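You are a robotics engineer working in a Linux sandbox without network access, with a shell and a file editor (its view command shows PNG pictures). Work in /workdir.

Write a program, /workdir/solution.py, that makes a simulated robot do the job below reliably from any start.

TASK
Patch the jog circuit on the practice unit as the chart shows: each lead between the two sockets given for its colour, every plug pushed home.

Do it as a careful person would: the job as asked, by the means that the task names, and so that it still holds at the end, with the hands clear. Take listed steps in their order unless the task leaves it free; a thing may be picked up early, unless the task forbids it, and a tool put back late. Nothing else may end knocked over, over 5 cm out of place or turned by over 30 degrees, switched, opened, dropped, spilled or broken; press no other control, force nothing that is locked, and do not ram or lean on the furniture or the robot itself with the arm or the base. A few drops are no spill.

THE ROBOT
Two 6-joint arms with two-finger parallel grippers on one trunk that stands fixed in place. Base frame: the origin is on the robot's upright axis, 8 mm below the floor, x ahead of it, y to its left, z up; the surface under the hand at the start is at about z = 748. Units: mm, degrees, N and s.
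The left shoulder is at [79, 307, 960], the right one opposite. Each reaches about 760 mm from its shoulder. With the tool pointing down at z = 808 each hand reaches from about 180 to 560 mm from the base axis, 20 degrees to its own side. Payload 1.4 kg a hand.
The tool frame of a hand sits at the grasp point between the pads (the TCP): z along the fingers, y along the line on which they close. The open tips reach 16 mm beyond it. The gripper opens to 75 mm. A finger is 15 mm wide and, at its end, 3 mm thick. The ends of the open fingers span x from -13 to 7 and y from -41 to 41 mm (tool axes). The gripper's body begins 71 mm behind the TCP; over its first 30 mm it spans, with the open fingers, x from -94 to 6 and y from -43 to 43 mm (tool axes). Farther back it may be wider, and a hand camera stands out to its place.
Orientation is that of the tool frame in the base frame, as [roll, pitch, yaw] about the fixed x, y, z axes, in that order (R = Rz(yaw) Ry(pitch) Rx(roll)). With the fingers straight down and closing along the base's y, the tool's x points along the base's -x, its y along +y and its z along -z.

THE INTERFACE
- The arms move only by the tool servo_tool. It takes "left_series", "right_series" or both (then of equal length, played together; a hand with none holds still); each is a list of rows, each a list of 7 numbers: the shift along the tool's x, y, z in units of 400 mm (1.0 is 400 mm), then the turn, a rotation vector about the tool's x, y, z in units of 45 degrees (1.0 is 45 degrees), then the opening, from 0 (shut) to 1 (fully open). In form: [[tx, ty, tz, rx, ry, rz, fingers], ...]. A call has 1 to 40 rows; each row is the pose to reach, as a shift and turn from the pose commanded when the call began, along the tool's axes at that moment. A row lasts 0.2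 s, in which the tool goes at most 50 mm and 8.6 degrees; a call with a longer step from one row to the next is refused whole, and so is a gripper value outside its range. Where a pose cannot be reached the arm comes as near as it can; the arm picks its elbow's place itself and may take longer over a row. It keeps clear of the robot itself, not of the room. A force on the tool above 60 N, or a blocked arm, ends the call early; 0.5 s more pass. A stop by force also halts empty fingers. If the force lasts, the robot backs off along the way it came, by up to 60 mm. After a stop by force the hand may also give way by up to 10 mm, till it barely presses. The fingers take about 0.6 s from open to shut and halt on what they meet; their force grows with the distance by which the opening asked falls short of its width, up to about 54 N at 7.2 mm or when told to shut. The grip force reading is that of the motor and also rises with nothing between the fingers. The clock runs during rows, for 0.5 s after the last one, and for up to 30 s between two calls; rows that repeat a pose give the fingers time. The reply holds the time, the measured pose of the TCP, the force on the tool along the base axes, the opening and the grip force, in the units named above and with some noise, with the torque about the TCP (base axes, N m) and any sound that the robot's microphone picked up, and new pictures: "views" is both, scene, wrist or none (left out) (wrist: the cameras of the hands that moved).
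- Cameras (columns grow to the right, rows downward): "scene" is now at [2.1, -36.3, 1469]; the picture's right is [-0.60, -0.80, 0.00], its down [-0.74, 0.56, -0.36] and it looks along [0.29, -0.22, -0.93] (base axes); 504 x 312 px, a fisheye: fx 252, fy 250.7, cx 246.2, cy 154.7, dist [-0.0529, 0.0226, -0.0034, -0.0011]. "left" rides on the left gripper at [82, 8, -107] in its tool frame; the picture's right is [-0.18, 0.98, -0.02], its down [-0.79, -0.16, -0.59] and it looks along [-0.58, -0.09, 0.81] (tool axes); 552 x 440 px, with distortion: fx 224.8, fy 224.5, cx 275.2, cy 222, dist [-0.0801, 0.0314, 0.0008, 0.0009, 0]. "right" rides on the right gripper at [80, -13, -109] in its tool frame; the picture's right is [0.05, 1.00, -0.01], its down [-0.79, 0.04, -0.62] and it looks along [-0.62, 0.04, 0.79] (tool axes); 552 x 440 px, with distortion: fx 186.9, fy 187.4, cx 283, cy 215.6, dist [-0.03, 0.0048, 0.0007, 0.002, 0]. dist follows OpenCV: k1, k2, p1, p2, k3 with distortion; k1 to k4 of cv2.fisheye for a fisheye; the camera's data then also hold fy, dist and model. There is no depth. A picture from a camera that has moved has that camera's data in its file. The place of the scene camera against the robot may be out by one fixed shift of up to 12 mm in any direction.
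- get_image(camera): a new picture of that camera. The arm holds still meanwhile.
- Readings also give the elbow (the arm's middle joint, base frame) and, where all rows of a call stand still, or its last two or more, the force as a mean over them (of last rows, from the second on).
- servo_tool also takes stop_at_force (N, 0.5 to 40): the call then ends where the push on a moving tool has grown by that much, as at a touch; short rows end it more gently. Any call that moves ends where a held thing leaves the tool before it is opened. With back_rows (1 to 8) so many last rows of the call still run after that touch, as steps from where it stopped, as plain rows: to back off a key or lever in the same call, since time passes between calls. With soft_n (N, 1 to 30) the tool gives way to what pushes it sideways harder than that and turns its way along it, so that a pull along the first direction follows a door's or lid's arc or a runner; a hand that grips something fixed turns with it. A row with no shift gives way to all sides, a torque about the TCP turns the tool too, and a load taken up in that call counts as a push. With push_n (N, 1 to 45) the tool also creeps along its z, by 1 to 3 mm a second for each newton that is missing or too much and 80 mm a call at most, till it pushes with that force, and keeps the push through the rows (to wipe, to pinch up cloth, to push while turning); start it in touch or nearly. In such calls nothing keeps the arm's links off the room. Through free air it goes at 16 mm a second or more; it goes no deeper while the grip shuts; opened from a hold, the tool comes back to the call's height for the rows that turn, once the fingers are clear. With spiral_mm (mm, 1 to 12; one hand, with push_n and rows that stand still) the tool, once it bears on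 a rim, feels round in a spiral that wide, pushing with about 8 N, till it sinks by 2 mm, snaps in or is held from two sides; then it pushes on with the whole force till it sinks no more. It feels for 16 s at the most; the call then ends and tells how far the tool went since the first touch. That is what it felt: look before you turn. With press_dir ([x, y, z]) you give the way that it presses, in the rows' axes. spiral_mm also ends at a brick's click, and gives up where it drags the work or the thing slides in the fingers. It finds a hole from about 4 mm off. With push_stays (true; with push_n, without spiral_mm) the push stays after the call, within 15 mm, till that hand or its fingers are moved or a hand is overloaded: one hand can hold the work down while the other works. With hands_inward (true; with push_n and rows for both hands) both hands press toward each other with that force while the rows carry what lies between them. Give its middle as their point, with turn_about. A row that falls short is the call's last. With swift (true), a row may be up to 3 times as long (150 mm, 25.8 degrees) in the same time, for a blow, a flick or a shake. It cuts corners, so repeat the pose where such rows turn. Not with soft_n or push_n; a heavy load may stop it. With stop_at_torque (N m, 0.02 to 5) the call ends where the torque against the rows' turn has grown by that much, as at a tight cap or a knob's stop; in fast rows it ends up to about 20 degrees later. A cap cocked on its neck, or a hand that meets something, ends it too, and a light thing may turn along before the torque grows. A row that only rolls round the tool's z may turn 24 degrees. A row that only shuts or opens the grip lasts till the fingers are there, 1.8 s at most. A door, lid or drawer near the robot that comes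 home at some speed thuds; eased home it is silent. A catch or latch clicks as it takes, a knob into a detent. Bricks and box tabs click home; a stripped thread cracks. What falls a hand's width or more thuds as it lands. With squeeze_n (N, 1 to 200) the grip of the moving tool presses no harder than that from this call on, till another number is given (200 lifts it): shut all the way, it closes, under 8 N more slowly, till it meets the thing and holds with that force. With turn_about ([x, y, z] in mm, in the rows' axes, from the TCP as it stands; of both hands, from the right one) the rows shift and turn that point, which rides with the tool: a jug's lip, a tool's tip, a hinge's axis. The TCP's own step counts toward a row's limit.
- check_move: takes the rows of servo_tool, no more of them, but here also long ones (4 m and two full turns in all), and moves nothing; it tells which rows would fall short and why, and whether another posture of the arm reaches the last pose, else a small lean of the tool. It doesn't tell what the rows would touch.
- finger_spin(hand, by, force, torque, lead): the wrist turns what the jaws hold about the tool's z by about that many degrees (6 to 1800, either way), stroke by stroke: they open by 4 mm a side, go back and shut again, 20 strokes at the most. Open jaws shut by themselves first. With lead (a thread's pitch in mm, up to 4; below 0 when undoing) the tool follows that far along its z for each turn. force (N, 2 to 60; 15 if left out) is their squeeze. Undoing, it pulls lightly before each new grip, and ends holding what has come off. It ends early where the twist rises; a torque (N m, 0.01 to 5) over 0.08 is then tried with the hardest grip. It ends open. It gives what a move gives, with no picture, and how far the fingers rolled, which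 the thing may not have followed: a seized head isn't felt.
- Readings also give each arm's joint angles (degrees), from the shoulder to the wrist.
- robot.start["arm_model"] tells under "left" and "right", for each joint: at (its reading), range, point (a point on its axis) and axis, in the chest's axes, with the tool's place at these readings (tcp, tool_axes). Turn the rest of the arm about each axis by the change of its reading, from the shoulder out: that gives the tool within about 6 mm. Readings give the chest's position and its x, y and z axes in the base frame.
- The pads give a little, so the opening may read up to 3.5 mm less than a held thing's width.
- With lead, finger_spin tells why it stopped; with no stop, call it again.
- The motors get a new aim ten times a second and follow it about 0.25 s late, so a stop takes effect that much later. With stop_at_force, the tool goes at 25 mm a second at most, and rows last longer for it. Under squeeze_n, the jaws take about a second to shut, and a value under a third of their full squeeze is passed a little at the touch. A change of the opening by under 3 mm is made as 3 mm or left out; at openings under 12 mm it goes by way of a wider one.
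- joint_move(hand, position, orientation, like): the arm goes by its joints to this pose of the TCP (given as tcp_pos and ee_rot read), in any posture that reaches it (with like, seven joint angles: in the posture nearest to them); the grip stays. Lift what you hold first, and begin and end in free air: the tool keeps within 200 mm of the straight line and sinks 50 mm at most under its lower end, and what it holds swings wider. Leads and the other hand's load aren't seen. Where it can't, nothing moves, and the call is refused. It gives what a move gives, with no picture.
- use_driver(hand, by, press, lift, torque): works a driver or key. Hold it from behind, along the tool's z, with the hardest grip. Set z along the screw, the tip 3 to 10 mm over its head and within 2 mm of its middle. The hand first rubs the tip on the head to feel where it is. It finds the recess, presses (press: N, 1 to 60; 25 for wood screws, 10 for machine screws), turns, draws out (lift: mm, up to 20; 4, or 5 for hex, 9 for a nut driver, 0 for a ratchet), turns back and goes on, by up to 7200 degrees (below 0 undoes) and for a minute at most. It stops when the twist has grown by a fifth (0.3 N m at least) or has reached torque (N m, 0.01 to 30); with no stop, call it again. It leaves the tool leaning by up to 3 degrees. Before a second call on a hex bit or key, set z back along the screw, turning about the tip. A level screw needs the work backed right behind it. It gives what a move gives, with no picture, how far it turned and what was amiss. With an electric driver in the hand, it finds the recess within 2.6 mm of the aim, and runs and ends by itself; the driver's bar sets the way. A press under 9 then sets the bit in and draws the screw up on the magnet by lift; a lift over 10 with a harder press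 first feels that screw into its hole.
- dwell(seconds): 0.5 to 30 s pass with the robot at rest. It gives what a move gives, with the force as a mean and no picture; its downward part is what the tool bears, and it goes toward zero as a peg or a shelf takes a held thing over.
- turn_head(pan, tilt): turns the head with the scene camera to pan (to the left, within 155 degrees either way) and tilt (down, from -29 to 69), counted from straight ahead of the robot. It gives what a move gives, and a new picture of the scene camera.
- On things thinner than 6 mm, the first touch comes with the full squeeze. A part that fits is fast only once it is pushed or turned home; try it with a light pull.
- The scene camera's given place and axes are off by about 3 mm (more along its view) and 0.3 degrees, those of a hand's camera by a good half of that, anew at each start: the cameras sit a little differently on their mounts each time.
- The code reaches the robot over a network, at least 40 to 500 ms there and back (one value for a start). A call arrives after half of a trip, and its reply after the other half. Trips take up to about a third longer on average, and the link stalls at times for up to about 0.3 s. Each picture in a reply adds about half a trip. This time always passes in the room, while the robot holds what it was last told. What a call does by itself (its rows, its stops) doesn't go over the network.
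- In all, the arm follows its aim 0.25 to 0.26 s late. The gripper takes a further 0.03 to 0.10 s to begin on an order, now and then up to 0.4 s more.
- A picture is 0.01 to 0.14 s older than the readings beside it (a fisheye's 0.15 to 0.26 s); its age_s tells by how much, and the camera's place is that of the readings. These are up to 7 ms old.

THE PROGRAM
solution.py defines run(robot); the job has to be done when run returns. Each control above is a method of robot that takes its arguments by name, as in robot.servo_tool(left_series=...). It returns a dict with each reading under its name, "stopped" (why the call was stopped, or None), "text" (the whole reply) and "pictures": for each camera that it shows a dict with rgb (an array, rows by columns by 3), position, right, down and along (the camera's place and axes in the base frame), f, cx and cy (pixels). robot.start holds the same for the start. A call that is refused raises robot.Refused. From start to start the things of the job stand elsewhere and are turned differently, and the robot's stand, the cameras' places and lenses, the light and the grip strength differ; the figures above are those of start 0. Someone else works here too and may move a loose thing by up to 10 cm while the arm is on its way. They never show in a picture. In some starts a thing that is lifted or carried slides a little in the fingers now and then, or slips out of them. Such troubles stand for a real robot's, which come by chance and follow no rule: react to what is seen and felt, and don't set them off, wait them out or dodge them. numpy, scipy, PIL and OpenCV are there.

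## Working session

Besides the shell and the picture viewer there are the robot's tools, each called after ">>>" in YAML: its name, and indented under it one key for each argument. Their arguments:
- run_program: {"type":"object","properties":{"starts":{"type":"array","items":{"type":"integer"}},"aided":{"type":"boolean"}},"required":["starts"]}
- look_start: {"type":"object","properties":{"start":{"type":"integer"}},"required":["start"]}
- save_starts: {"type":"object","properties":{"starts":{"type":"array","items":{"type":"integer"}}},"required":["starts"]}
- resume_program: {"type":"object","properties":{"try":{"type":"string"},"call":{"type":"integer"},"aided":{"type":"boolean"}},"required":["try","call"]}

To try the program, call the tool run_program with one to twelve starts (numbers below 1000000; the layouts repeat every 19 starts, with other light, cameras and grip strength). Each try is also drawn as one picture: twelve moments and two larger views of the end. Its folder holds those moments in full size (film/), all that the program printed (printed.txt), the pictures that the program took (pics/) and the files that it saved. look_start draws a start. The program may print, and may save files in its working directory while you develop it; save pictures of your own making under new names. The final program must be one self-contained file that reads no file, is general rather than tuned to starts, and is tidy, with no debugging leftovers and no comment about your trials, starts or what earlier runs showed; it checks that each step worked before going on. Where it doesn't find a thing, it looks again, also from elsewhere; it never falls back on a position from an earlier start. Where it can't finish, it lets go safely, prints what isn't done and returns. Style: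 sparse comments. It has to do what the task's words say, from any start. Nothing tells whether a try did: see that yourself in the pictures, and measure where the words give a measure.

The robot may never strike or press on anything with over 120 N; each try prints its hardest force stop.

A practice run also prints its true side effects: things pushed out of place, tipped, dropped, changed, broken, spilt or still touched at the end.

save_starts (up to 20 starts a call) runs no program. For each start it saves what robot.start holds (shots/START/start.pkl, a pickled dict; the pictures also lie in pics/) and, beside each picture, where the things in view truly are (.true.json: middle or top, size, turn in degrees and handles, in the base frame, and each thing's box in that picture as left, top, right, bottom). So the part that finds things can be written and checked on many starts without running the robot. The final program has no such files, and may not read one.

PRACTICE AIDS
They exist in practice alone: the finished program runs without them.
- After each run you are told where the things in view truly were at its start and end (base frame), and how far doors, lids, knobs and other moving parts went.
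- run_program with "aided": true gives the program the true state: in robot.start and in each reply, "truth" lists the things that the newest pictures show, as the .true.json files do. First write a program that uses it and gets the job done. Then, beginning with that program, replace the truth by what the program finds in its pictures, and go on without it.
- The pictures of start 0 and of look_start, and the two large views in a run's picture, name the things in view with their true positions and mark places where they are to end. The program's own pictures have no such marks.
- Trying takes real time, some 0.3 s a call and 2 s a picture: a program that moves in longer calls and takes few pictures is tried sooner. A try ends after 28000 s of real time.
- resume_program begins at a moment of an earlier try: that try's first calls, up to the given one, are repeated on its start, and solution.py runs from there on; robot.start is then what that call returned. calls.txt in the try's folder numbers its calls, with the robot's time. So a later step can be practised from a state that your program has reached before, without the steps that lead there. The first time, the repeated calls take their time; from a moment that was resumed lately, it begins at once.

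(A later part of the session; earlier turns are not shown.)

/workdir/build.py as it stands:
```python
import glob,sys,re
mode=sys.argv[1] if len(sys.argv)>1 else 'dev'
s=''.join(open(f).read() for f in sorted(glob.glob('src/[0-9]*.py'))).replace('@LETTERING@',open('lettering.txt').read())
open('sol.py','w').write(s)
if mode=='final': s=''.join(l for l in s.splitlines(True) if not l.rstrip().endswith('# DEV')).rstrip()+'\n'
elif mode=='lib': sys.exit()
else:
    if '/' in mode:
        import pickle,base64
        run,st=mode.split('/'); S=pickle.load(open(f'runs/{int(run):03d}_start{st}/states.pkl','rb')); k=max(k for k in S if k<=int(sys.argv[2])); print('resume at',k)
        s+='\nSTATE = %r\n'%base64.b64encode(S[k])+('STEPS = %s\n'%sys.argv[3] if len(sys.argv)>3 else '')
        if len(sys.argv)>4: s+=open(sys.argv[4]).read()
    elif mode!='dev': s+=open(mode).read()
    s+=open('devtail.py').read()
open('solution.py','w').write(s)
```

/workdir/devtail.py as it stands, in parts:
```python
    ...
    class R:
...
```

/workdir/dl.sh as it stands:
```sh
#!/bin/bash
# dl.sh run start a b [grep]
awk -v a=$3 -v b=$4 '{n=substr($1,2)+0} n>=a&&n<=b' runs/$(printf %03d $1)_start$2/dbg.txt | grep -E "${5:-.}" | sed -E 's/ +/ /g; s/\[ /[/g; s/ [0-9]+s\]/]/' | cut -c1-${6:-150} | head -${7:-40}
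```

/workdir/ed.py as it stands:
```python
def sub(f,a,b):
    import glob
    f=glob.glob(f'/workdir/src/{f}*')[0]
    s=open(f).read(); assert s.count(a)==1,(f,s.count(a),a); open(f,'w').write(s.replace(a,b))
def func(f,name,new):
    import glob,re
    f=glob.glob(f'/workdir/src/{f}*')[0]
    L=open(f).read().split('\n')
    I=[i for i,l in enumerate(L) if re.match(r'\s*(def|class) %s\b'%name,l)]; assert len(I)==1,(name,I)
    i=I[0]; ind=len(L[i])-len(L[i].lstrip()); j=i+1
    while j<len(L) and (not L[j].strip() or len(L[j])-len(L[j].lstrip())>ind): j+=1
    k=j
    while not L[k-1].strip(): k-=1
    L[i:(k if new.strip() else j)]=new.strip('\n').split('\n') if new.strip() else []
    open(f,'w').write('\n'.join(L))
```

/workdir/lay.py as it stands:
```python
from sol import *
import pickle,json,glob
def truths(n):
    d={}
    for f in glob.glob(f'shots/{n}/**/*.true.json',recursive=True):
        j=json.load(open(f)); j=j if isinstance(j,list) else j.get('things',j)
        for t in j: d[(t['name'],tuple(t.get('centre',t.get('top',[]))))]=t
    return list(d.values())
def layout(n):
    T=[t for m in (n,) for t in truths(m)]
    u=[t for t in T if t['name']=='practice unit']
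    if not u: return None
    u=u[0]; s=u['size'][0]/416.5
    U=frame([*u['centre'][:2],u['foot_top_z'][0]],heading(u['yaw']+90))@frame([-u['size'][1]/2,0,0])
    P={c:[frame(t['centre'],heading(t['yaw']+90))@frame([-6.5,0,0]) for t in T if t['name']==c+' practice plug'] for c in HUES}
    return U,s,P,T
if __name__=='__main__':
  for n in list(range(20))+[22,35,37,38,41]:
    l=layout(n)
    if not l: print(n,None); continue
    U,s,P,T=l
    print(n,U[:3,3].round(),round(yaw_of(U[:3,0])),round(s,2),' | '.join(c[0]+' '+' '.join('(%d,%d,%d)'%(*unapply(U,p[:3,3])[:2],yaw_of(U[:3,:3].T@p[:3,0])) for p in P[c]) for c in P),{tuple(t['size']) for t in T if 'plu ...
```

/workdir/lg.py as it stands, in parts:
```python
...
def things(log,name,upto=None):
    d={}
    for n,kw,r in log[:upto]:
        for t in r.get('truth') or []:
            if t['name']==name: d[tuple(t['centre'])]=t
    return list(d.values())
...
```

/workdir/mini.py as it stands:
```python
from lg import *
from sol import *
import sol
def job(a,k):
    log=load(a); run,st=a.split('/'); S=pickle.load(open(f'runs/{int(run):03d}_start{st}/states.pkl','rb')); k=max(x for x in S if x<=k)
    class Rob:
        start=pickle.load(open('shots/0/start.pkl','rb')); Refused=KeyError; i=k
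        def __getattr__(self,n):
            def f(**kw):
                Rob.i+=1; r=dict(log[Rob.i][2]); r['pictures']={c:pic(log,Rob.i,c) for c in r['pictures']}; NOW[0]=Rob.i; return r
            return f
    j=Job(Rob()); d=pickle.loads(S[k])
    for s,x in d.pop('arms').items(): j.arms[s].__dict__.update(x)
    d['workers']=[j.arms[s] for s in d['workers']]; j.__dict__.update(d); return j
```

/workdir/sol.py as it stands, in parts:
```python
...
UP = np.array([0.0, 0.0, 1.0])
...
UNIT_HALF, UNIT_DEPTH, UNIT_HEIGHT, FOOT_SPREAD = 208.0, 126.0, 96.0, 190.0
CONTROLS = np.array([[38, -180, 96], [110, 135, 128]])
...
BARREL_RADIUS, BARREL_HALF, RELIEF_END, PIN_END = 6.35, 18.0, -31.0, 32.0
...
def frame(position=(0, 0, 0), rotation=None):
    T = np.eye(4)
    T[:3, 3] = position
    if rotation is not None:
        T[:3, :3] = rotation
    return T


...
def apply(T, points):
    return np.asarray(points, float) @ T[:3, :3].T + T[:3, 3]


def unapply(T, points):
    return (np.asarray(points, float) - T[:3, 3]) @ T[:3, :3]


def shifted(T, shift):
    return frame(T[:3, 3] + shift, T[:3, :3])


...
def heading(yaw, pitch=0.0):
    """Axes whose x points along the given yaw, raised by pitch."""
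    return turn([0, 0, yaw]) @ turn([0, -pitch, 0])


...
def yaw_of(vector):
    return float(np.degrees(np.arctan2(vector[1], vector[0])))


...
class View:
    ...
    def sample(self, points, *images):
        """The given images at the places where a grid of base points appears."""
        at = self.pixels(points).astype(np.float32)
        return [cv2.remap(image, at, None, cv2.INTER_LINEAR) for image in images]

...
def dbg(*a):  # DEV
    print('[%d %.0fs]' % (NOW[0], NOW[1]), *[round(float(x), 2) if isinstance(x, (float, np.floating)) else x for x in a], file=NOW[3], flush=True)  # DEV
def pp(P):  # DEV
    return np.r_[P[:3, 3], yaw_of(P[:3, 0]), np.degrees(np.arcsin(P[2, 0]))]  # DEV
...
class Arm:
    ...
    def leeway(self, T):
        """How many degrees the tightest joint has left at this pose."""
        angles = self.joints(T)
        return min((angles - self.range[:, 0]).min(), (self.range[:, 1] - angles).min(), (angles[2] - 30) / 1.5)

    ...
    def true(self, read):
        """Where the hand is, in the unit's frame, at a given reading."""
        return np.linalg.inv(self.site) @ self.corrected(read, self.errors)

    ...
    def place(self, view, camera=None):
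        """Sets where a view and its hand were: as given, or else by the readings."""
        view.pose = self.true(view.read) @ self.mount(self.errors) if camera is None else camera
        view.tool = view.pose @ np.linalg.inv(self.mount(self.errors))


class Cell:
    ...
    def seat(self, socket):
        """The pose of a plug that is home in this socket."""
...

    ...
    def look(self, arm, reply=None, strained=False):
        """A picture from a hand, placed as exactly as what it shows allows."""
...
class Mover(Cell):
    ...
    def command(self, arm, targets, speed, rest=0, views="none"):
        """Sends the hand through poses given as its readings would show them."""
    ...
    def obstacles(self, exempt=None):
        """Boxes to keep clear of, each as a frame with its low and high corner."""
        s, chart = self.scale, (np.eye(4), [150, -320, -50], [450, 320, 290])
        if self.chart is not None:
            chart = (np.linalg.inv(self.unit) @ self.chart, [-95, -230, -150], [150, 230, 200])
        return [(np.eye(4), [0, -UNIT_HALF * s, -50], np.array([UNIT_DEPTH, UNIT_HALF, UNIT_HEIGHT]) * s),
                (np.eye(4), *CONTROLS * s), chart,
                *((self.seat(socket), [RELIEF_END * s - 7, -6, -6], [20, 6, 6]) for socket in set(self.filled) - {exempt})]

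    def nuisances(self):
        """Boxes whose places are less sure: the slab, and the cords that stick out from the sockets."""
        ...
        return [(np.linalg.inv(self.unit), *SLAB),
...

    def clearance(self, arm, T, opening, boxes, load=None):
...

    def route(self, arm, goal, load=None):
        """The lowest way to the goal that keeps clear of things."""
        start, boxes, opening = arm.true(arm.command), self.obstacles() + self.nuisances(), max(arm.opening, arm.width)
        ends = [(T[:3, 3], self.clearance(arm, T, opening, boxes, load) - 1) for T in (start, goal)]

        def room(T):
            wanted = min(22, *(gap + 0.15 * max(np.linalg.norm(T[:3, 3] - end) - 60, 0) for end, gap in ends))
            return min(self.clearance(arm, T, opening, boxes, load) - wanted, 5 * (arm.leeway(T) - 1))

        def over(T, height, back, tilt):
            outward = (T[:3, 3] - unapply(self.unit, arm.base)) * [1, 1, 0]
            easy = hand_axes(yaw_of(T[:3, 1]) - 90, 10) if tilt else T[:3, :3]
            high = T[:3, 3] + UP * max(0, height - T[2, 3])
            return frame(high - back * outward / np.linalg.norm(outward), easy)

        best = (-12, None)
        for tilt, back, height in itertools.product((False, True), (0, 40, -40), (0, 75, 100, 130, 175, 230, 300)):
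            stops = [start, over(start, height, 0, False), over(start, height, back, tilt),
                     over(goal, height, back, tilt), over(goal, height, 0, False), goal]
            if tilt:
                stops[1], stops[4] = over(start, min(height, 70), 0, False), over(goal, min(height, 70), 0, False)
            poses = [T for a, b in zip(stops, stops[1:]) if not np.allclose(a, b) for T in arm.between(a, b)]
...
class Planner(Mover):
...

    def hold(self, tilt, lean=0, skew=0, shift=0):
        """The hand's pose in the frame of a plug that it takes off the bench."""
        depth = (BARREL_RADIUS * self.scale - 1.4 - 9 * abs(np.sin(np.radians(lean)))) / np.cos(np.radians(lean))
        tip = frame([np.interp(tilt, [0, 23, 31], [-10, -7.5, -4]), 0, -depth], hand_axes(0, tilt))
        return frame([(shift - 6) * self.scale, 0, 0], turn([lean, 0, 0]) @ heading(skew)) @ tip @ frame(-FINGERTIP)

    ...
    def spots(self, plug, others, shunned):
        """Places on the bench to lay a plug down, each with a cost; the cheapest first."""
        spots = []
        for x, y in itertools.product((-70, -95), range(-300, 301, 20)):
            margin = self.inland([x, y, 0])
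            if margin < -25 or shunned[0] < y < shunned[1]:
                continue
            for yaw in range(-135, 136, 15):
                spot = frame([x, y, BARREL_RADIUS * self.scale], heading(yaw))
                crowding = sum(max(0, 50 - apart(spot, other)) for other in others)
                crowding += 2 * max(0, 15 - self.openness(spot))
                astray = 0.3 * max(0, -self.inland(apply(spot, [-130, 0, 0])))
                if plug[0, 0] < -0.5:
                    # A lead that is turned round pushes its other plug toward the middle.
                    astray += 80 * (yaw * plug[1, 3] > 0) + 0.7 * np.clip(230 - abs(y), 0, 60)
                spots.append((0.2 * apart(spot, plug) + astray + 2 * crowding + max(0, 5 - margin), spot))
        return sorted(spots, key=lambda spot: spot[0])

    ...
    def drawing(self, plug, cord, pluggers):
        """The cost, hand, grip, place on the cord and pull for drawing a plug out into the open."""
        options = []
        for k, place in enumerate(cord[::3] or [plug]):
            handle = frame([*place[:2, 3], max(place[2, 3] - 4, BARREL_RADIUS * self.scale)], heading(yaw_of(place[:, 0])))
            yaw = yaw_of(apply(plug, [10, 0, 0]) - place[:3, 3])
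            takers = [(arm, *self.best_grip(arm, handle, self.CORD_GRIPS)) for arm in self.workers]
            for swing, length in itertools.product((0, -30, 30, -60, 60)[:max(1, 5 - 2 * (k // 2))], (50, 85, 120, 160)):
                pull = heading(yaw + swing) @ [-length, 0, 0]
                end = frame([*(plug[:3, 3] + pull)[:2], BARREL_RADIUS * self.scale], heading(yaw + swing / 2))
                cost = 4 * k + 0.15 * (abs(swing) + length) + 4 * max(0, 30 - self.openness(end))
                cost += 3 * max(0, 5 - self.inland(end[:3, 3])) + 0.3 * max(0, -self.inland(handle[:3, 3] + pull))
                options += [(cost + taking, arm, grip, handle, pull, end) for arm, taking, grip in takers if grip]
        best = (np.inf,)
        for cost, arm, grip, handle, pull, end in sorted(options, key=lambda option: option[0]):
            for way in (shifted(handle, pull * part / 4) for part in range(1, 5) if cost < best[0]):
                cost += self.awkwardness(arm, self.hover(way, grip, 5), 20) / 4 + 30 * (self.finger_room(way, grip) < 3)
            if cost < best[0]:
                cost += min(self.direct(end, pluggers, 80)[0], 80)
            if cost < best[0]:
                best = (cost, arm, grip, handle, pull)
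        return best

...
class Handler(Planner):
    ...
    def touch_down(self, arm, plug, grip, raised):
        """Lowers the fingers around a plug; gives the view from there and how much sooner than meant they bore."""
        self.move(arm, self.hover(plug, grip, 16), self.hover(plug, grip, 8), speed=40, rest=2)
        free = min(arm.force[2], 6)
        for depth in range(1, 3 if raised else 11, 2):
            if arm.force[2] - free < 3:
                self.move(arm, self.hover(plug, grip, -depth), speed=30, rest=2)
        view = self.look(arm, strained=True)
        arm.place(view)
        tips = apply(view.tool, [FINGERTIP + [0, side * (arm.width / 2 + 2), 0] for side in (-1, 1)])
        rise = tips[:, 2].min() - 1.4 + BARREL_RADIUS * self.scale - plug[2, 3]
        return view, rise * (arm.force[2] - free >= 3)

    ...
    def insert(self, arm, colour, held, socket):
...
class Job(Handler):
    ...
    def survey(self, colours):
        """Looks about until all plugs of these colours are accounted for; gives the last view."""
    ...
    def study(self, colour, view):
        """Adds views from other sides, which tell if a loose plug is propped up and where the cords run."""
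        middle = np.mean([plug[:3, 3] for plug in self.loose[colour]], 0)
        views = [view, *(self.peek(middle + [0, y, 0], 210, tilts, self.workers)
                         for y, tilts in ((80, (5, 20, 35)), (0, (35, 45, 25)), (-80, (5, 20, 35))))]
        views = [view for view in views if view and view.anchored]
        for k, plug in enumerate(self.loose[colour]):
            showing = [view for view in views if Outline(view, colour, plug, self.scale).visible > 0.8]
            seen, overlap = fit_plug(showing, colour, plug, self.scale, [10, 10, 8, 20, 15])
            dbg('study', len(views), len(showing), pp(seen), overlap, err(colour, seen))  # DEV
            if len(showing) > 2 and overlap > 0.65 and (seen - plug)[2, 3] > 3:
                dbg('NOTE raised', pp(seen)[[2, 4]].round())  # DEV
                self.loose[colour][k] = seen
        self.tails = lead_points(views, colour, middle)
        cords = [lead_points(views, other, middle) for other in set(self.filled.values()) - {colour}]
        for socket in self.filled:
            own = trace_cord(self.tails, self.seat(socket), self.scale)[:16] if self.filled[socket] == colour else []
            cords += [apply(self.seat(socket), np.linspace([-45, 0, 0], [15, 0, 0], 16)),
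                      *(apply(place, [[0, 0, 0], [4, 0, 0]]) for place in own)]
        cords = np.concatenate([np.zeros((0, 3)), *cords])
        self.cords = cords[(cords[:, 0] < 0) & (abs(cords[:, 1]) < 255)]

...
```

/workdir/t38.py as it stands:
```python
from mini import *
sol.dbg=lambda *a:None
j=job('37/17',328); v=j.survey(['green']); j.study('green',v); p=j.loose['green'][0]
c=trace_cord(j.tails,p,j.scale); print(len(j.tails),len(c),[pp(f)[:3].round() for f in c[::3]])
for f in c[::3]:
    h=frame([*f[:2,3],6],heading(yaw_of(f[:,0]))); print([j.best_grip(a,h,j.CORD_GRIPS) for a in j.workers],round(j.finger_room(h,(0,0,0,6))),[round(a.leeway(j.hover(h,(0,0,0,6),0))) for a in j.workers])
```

```bash
cd /workdir && cat > /tmp/e.py <<'EOF'
import sys; sys.path.insert(0,'/workdir')
from ed import *
sub('60','''            if len(showing) > 2 and overlap > 0.65 and (seen - plug)[2, 3] > 3:
                dbg('NOTE raised', pp(seen)[[2, 4]].round())  # DEV
                self.loose[colour][k] = seen
''','''            if len(showing) > 2 and overlap > 0.65:
                if (seen - plug)[2, 3] > 3: dbg('NOTE raised', pp(seen)[[2, 4]].round())  # DEV
                self.loose[colour][k] = seen if (seen - plug)[2, 3] > 3 else self.lying(seen[:2, 3], yaw_of(seen[:, 0]))
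''')
sub('50','''    def hold(self, tilt,''','''    def lying(self, place, yaw, height=0):
        """The pose of a plug that lies level, on the bench or above it."""
        return frame([*place[:2], max(height, BARREL_RADIUS * self.scale)], heading(yaw))

    def hold(self, tilt,''')
sub('50',"spot = frame([x, y, BARREL_RADIUS * self.scale], heading(yaw))","spot = self.lying([x, y], yaw)")
sub('50',"handle = frame([*place[:2, 3], max(place[2, 3] - 4, BARREL_RADIUS * self.scale)], heading(yaw_of(place[:, 0])))","handle = self.lying(place[:, 3], yaw_of(place[:, 0]), place[2, 3] - 4)")
sub('50','''            for swing, length in itertools.product((0, -30, 30, -60, 60)[:max(1, 5 - 2 * (k // 2))], (50, 85, 120, 160)):
''','''            swings = (0, -30, 30, -60, 60)[:max(1, 5 - 2 * (k // 2))]
            for swing, length in itertools.product(swings, (50, 85, 120, 160)):
''')
sub('50',"end = frame([*(plug[:3, 3] + pull)[:2], BARREL_RADIUS * self.scale], heading(yaw + swing / 2))","end = self.lying(plug[:3, 3] + pull, yaw + swing / 2)")
sub('45','''        return [(np.eye(4), [0, -UNIT_HALF * s, -50], np.array([UNIT_DEPTH, UNIT_HALF, UNIT_HEIGHT]) * s),
                (np.eye(4), *CONTROLS * s), chart,
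                *((self.seat(socket), [RELIEF_END * s - 7, -6, -6], [20, 6, 6]) for socket in set(self.filled) - {exempt})]
''','''        plugs = [(self.seat(k), [RELIEF_END * s - 7, -6, -6], [20, 6, 6]) for k in self.filled if k != exempt]
        return [(np.eye(4), [0, -UNIT_HALF * s, -50], np.array([UNIT_DEPTH, UNIT_HALF, UNIT_HEIGHT]) * s),
                (np.eye(4), *CONTROLS * s), chart, *plugs]
''')
EOF
python3 /tmp/e.py && python3 build.py lib && python3 t38.py | cut -c1-200 | head -3; python3 sm.py 37/12 | cut -c1-200 | head -20; python3 sm.py 29/16 | cut -c1-160 | head -30
```

```text
10522 0 []

== 037_start12
25 b3 L(31,0,0,0) @-84,-151,-91 d-1:0,0 |e-2,0,1 12:9 14:12* seat-1.0 
54 b1 L(31,16,0,0) @-34,-151,-90 d1:-1,1 |e-3,0,0 12:9 15:13* seat-0.2 
90 y7 L(31,0,0,0) @-124,217,84 d0:-2,0 |e-1,1,0 12:9 14:12* seat-0.5 
125 y8 L(26,0,0,0) @-73,196,80 d-0:0,0 |e0,1,0 12:9 15:14* seat0.8 
162 r0 L(28,0,180,0) @21,316,-162 >-70,220,-75 d-2:-2,0 
189 r0 L(31,0,0,0) @-70,217,-78 d-1:0,0 |e-4,1,0 12:7 14:12* seat-0.1 
225 r6 L(37,-8,0,0) @18,248,-42 d-2:1,2 <234 ROUTE tight -3.49> |e-2,1,0 12:8 15:13* seat0.7 
269 g9 L(28,26,158,0) @40,-316,-176 >-95,0,75 d2:-1,1 <307 NOTE raised [ 14. -25.]> <307 NOTE raised [12. -2.]> 
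307 g9 R(14,-13,180,0) @28,-248,-180 >-70,-200,120 d6:2,1 
336 g9 R(31,0,-14,0) @-66,-204,140 d-1:-1,0 |e1,0,-8 12:0 |e1,1,-8 12:1 |e1,0,-8 12:10 15:14* seat0.9 
402 g2 L(28,0,180,0) @-72,3,129 >-70,240,-60 d-0:-3,0 <410 ROUTE tight -1.8> <423 the lead in the left hand is caught> 
431 g2 L(42,-13,180,0) @-57,-10,131 >-70,240,105 d1:-1,0 <457 NOTE raised [ 17. -32.]> 
457 g2 L(31,0,0,0) @-72,215,77 d9:0,0 |e0,1,-2 12:10 16:16* seat0.3 seat0.3 seat0.6 seat0.5 seat-0.5 seat0.9 seat-0.1 seat1.7 seat0.5 

== 029_start16
21 b3 L(14,0,0,0) @-147,-135,-117 >-95,-20,-90 d-3:3,2 
36 y7 L(31,0,-27,0) @-83,120,73 d-1:-1,-1 |e-5,-2,4 12:-5 |e-5,-2,2 12:3 19:5 22:9* seat-0.0 
74 y8 L(31,16,-27,0) @-133,132,64 d1:-2,0 |e-4,-2,2 12:-3 |e-3,-2,1 12:-2 |e-1,-2,1 12:0 |e0,-2,0 12:3 |e2,-2,1 12:9 |e1,-2,-9 12:13 |e2,-2,-10 12:15 <159 the y
165 y8 L(31,16,14,0) @-106,137,20 d1:-1,-1 |e-2,-1,1 12:-1 |e-2,-2,1 12:5 19:9 22:16* seat0.2 
205 b3 L(31,0,0,0) @-135,-51,-95 d-1:-2,1 |e-2,1,1 12:6 19:9 20:10* seat-1.2 
229 b1 L(26,0,0,0) @-108,-150,-109 d5:-3,-8 d-2:0,-5 d-1:3,-10 |e-1,1,0 12:6 19:8 22:12* seat-0.2 
270 r0 L(14,0,180,0) @61,276,-157 >-95,-40,0 d3:2,0 S! 
292 r6 L(31,0,0,0) @-85,-39,6 d-1:-1,-1 |e6,-1,-8 12:7 |e7,-1,-7 12:7 |e7,-1,-8 12:5 |e7,-1,-7 12:7 |e6,-1,-8 12:7 |e6,-1,-8 12:7 |e7,-1,-7 12:4 <374 the red pl
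387 r6 L(31,0,0,0) @-71,-35,-9 d-1:0,-1 |e7,-1,-7 12:8 |e7,-1,-8 12:8 |e8,-1,-7 12:8 |e7,-1,-8 12:8 |e7,-1,-8 12:8 |e8,-1,-8 12:8 |e7,-1,-8 12:14 19:16 <474 NOT
478 r6 L(31,'again') @-16,-55,0 |e0,-1,1 12:8 19:10 21:12* seat-1.4 S! S! seat-0.3 <504 NOTE haul 250 6 9> 
504 r6 L(31,'again') @-16,-55,0 <518 heard: pop']> <518 NOTE pulled 21> |e0,0,-1 12:7 19:10 seat-1.5 
```

```bash
cd /workdir && cat > t39.py <<'EOF'
from mini import *
sol.dbg=lambda *a:None
j=job('37/17',328); v=j.survey(['green']); j.study('green',v); p=j.loose['green'][0]
print(pp(p))
T=j.tails; at=apply(p,[RELIEF_END*j.scale,0,0]); o=unapply(frame(at,p[:3,:3]),T); d=np.linalg.norm(o,axis=1)
print(o[(d<16)&(o[:,0]<0)].round())
im=np.full((600,900,3),255,np.uint8)
for q in sorted(T,key=lambda q:-q[2]): cv2.circle(im,(int(450-2*(q[1]-p[1,3])),int(250-2*(q[0]-p[0,3]))),2,(0,int(min(255,60+2*q[2])),0) if q[2]>10 else (0,0,255),-1)
cv2.circle(im,(int(450-2*(at[1]-p[1,3])),int(250-2*(at[0]-p[0,3]))),5,(255,0,0),2)
w=cv2.resize(v.rgb.astype(np.uint8)[...,::-1],(752,600))
cv2.imwrite('v/a.png',np.hstack([im,w]))
EOF
python3 t39.py | head -30
```

```text
[ -36.  -170.4    5.8   34.9    0. ]
[[-3.  2.  5.]
 [-0. -0. -1.]
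 [-0. -0.  2.]]
```

View /workdir/v/a.png

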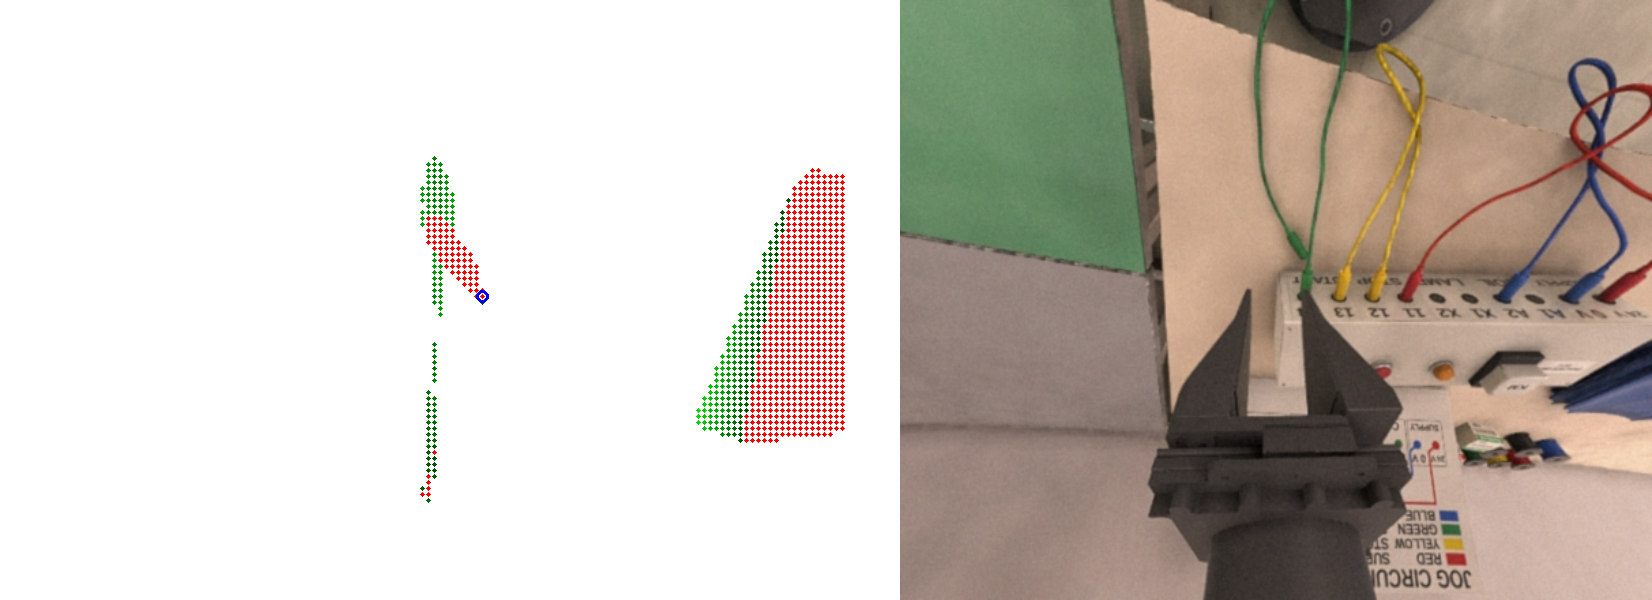

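```bash
cd /workdir && cat > t39.py <<'EOF'
from mini import *
sol.dbg=lambda *a:None
V=[]; lp=sol.lead_points
def f(views,c,m): V[:]=views; return lp(views,c,m)
sol.lead_points=f
j=job('37/17',328); v=j.survey(['green']); j.study('green',v); p=j.loose['green'][0]
x,y=np.meshgrid(np.arange(0,-200,-.5),np.arange(-130,-260,-.5),indexing='ij'); g=np.stack([x,y,0*x+2],-1)
A=[w.sample(g,(w.colours['green']*w.open).astype(np.float32))[0] for w in V]
for a in A: print([(round(float(y[r,100+a[r,100:].argmax()])),round(float(a[r,100:].max()),2)) for r in (140,180,220,260,300)])
EOF
python3 t39.py | head -30
```

```text
[(-194, 0.09), (-204, 0.13), (-210, 0.2), (-212, 0.17), (-214, 0.37)]
[(-196, 0.44), (-204, 0.48), (-210, 0.47), (-212, 0.53), (-214, 0.57)]
[(-195, 0.38), (-204, 0.49), (-210, 0.42), (-212, 0.58), (-214, 0.54)]
[(-193, 0.6), (-204, 0.59), (-210, 0.54), (-212, 0.6), (-180, 0.0)]
```

```bash
cd /workdir && cat > /tmp/e.py <<'EOF'
import sys; sys.path.insert(0,'/workdir')
from ed import *
func('25','lead_points','''
def lead_points(views, colour, centre):
    """Points over the bench that have this colour in most of the views, and a trace of it in all that show them."""
    spans = [np.arange(low, high, 3.0) for low, high in ((-150, 120), (-200, 200), (2, 100))]
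    grid = np.stack(np.meshgrid(*spans, indexing="ij"), -1) + [*centre[:2], 0]
    sheet, votes = grid.reshape(len(grid), -1, 3), np.zeros(grid.shape[:3])
    for view in views:
        blanks = [(view.colours[colour] * view.open < level).astype(np.uint8) for level in (0.2, 0.07)]
        gaps = view.sample(sheet, *(cv2.distanceTransform(blank, cv2.DIST_L2, 3) + 1 for blank in blanks))
        shown, = view.sample(sheet, view.clear)
        reach = 1 + 1.5 * view.focal[0] / np.linalg.norm(sheet - view.pose[:3, 3], axis=-1)
        plain, faint = ((1 <= gap) & (gap < reach) for gap in gaps)
        votes += (plain - 9 * ((shown > 0) & ~faint)).reshape(votes.shape)
    blobs, _ = ndimage.label(votes >= max(2, len(views) - 1), np.ones((3, 3, 3)))
    return grid[(blobs > 0) & (np.bincount(blobs.ravel())[blobs] > 20)]
''')
EOF
python3 /tmp/e.py && python3 build.py lib && python3 t38.py | cut -c1-250 | head -5; cat t36.py | head -20
```

```text
10927 10 [array([ -66., -191.,    5.]), array([ -87., -202.,    4.]), array([-109., -210.,    4.]), array([-133., -212.,    3.])]
[(inf, None), (np.float64(43.321886657326615), (28, 0, 25, 6))] 20 [-11, 31]
[(inf, None), (np.float64(22.423560261622818), (14, 0, 0, 6))] 30 [-11, 37]
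[(inf, None), (9.799999999999999, (14, 0, 0, 6))] 37 [-11, 42]
[(np.float64(31.084266589543276), (28, 0, -25, 6)), (0.0, (0, 0, 0, 6))] 37 [-11, 48]
from t34 import *
from lg import load
class Rob: pass
for run,src,k in ((31,2,104),(32,3,165),(33,6,161),(34,16,283)):
    D,V=get(run); rob=Rob(); rob.start=pickle.load(open('shots/0/start.pkl','rb')); j=Job(rob)
    d=pickle.loads(pickle.load(open(f'runs/029_start{src}/states.pkl','rb'))[k])
    for s,a in d.pop('arms').items(): j.arms[s].__dict__.update(a)
    d['workers']=[j.arms[s] for s in d['workers']]; j.__dict__.update(d); c=D['colour']; j.loose[c]=D['loose']
    it=iter([V[1],V[3],V[2]]); j.peek=lambda *a:next(it); t=time.time(); j.study(c,V[0])
    j.draw=j.insert=j.lay_down=j.haul=j.pick=lambda *a:None
    print('open',j.openness(j.loose[c][0]),len(j.cords)); j.advance(c,j.loose[c]); print(round(time.time()-t))
```

```bash
cd /workdir && ./dl.sh 37 18 66 80 'PLAN|down|shut|REPLY|fit|TROUB' 200; grep -h -A1 "] down" runs/037_*/dbg.txt | grep -E "down|shut" | sed -E 's/\[ +/[/g; s/ +/ /g' | python3 -c "
import sys,re
L=sys.stdin.read().split('\n'); R=[]
for a,b in zip(L,L[1:]):
    if 'down' in a and 'shut' in b:
        f=[float(x) for x in re.findall(r'\[([^\]]*)\]',a)[1].split()]; g=[float(x) for x in re.findall(r'\[([^\]]*)\]',b)[1].split()]
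        R.append((round(f[2]),round(g[2])))
print(sorted(R)[-25:], len(R))"
```

```text
[70] PLAN blue 1 [330, 0] right (31, 0, 0, 0) [-68.2 -138. 6. -57.6 -0. ]
[72] fit [-67.9 -138.8 6. -57.9 -0.3] err [0 0 0 0 0] 0.91 1.0
[76] fit [-68.8 -138.9 5.6 -58.2 -0.3] err [-1 0 0 0 0] 0.87 1.0
[76] down -0.35 [-2.8 3.1 15.5] [-0.5 -0.1 -0. ]
[77] REPLY ['stopped in row 1 (right hand): the force on the tool passed its limit at 60 N (the readings are from after the stop); the commanded pose is now the measured one']
[77] shut 11.2 [-2.7 2.9 17. ]
[(8, 7), (8, 8), (8, 8), (8, 8), (8, 8), (8, 8), (8, 8), (8, 8), (8, 8), (8, 10), (9, 6), (9, 7), (9, 7), (9, 8), (9, 9), (9, 9), (10, 5), (10, 7), (10, 8), (11, 7), (11, 9), (12, 9), (13, 8), (13, 9), (13, 10)] 105
```

```bash
cd /workdir && cat > /tmp/e.py <<'EOF'
import sys; sys.path.insert(0,'/workdir')
from ed import *
sub('55','''        view = self.look(arm, strained=True)
        arm.place(view)
        tips =''','''        borne = arm.force[2] - free >= 3
        if arm.force[2] > 11:
            self.command(arm, [shifted(arm.command, 1.5 * UP)], 30, 1)
        view = self.look(arm, strained=True)
        arm.place(view)
        tips =''')
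sub('55',"return view, rise * (arm.force[2] - free >= 3)","return view, rise * borne")
sub('45','''    def route(self, arm, goal, load=None):
        """The lowest way to the goal that keeps clear of things."""
        start, boxes, opening = arm.true(arm.command), self.obstacles() + self.nuisances(), max(arm.opening, arm.width)
''','''    def route(self, arm, goal, load=None):
        """The way to the goal; a lead goes round the unit's corner, so that its cord doesn't end up on top."""
        start = arm.true(arm.command)
        if load is not None and start[0, 3] > -20 and np.sign(start[1, 3]) * goal[1, 3] < UNIT_HALF:
            for x, z in itertools.product((-70, -45), (0, 40)):
                corner = shifted(start, [x - start[0, 3], 0, z])
                if arm.leeway(corner) > 2 and self.clearance(arm, corner, arm.width, self.obstacles(), load) > 15:
                    return self.leg(arm, start, corner, load) + self.leg(arm, corner, goal, load)
        return self.leg(arm, start, goal, load)

    def leg(self, arm, start, goal, load):
        """The lowest way between two poses that keeps clear of things."""
        boxes, opening = self.obstacles() + self.nuisances(), max(arm.opening, arm.width)
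''')
EOF
python3 /tmp/e.py && python3 build.py dev && python3 t11.py | tail -4
```

```text
15 8 bR(31,0,14,0)>3; bR>1; yR>7; yR(31,-8,0,0)>8; rL(28,0,180,0)>-70,240,-120; rL>0; rL(28,0,180,0)>-70,240,-120; rL>6; gR(14,0,180,0)>-95,-300,45; gR>9; gR(28,0,180,0)>-70,-240,60; gR>2; 
17 9 bL>3; bL>1; yL>7; yL(26,0,0,0)>8; rL(14,0,180,0)>-70,240,-90; rL>0; rL(14,0,180,0)>-70,240,-90; rL>6; gR(14,0,180,0)>-95,-200,90; gR>9; gR(28,0,180,0)>-70,-220,90; gR>2; 
18 9 bR(31,-8,0,0)>3; bR(42,-26,0,0)>-70,-140,-60; bR>1; yR>7; yR(23,0,0,0)>8; rR(31,-16,-14,0)>0; rR(23,-8,0,0)>6; gR(23,-16,27,0)>9; gR(0,-26,22,0)>-70,-260,30; gR>2; 
35 9 bL(14,0,0,0)>-95,-20,-90; yL(31,0,-27,0)>7; yL(31,16,-27,0)>8; bL>3; bL(26,0,0,0)>1; rL(0,0,180,0)>-95,0,0; rL(23,0,0,0)>0; rL(14,13,180,0)>-95,-200,0; rL>6; gL(26,16,0,0)>9; gL(23,8,-14,0)>2; 
```

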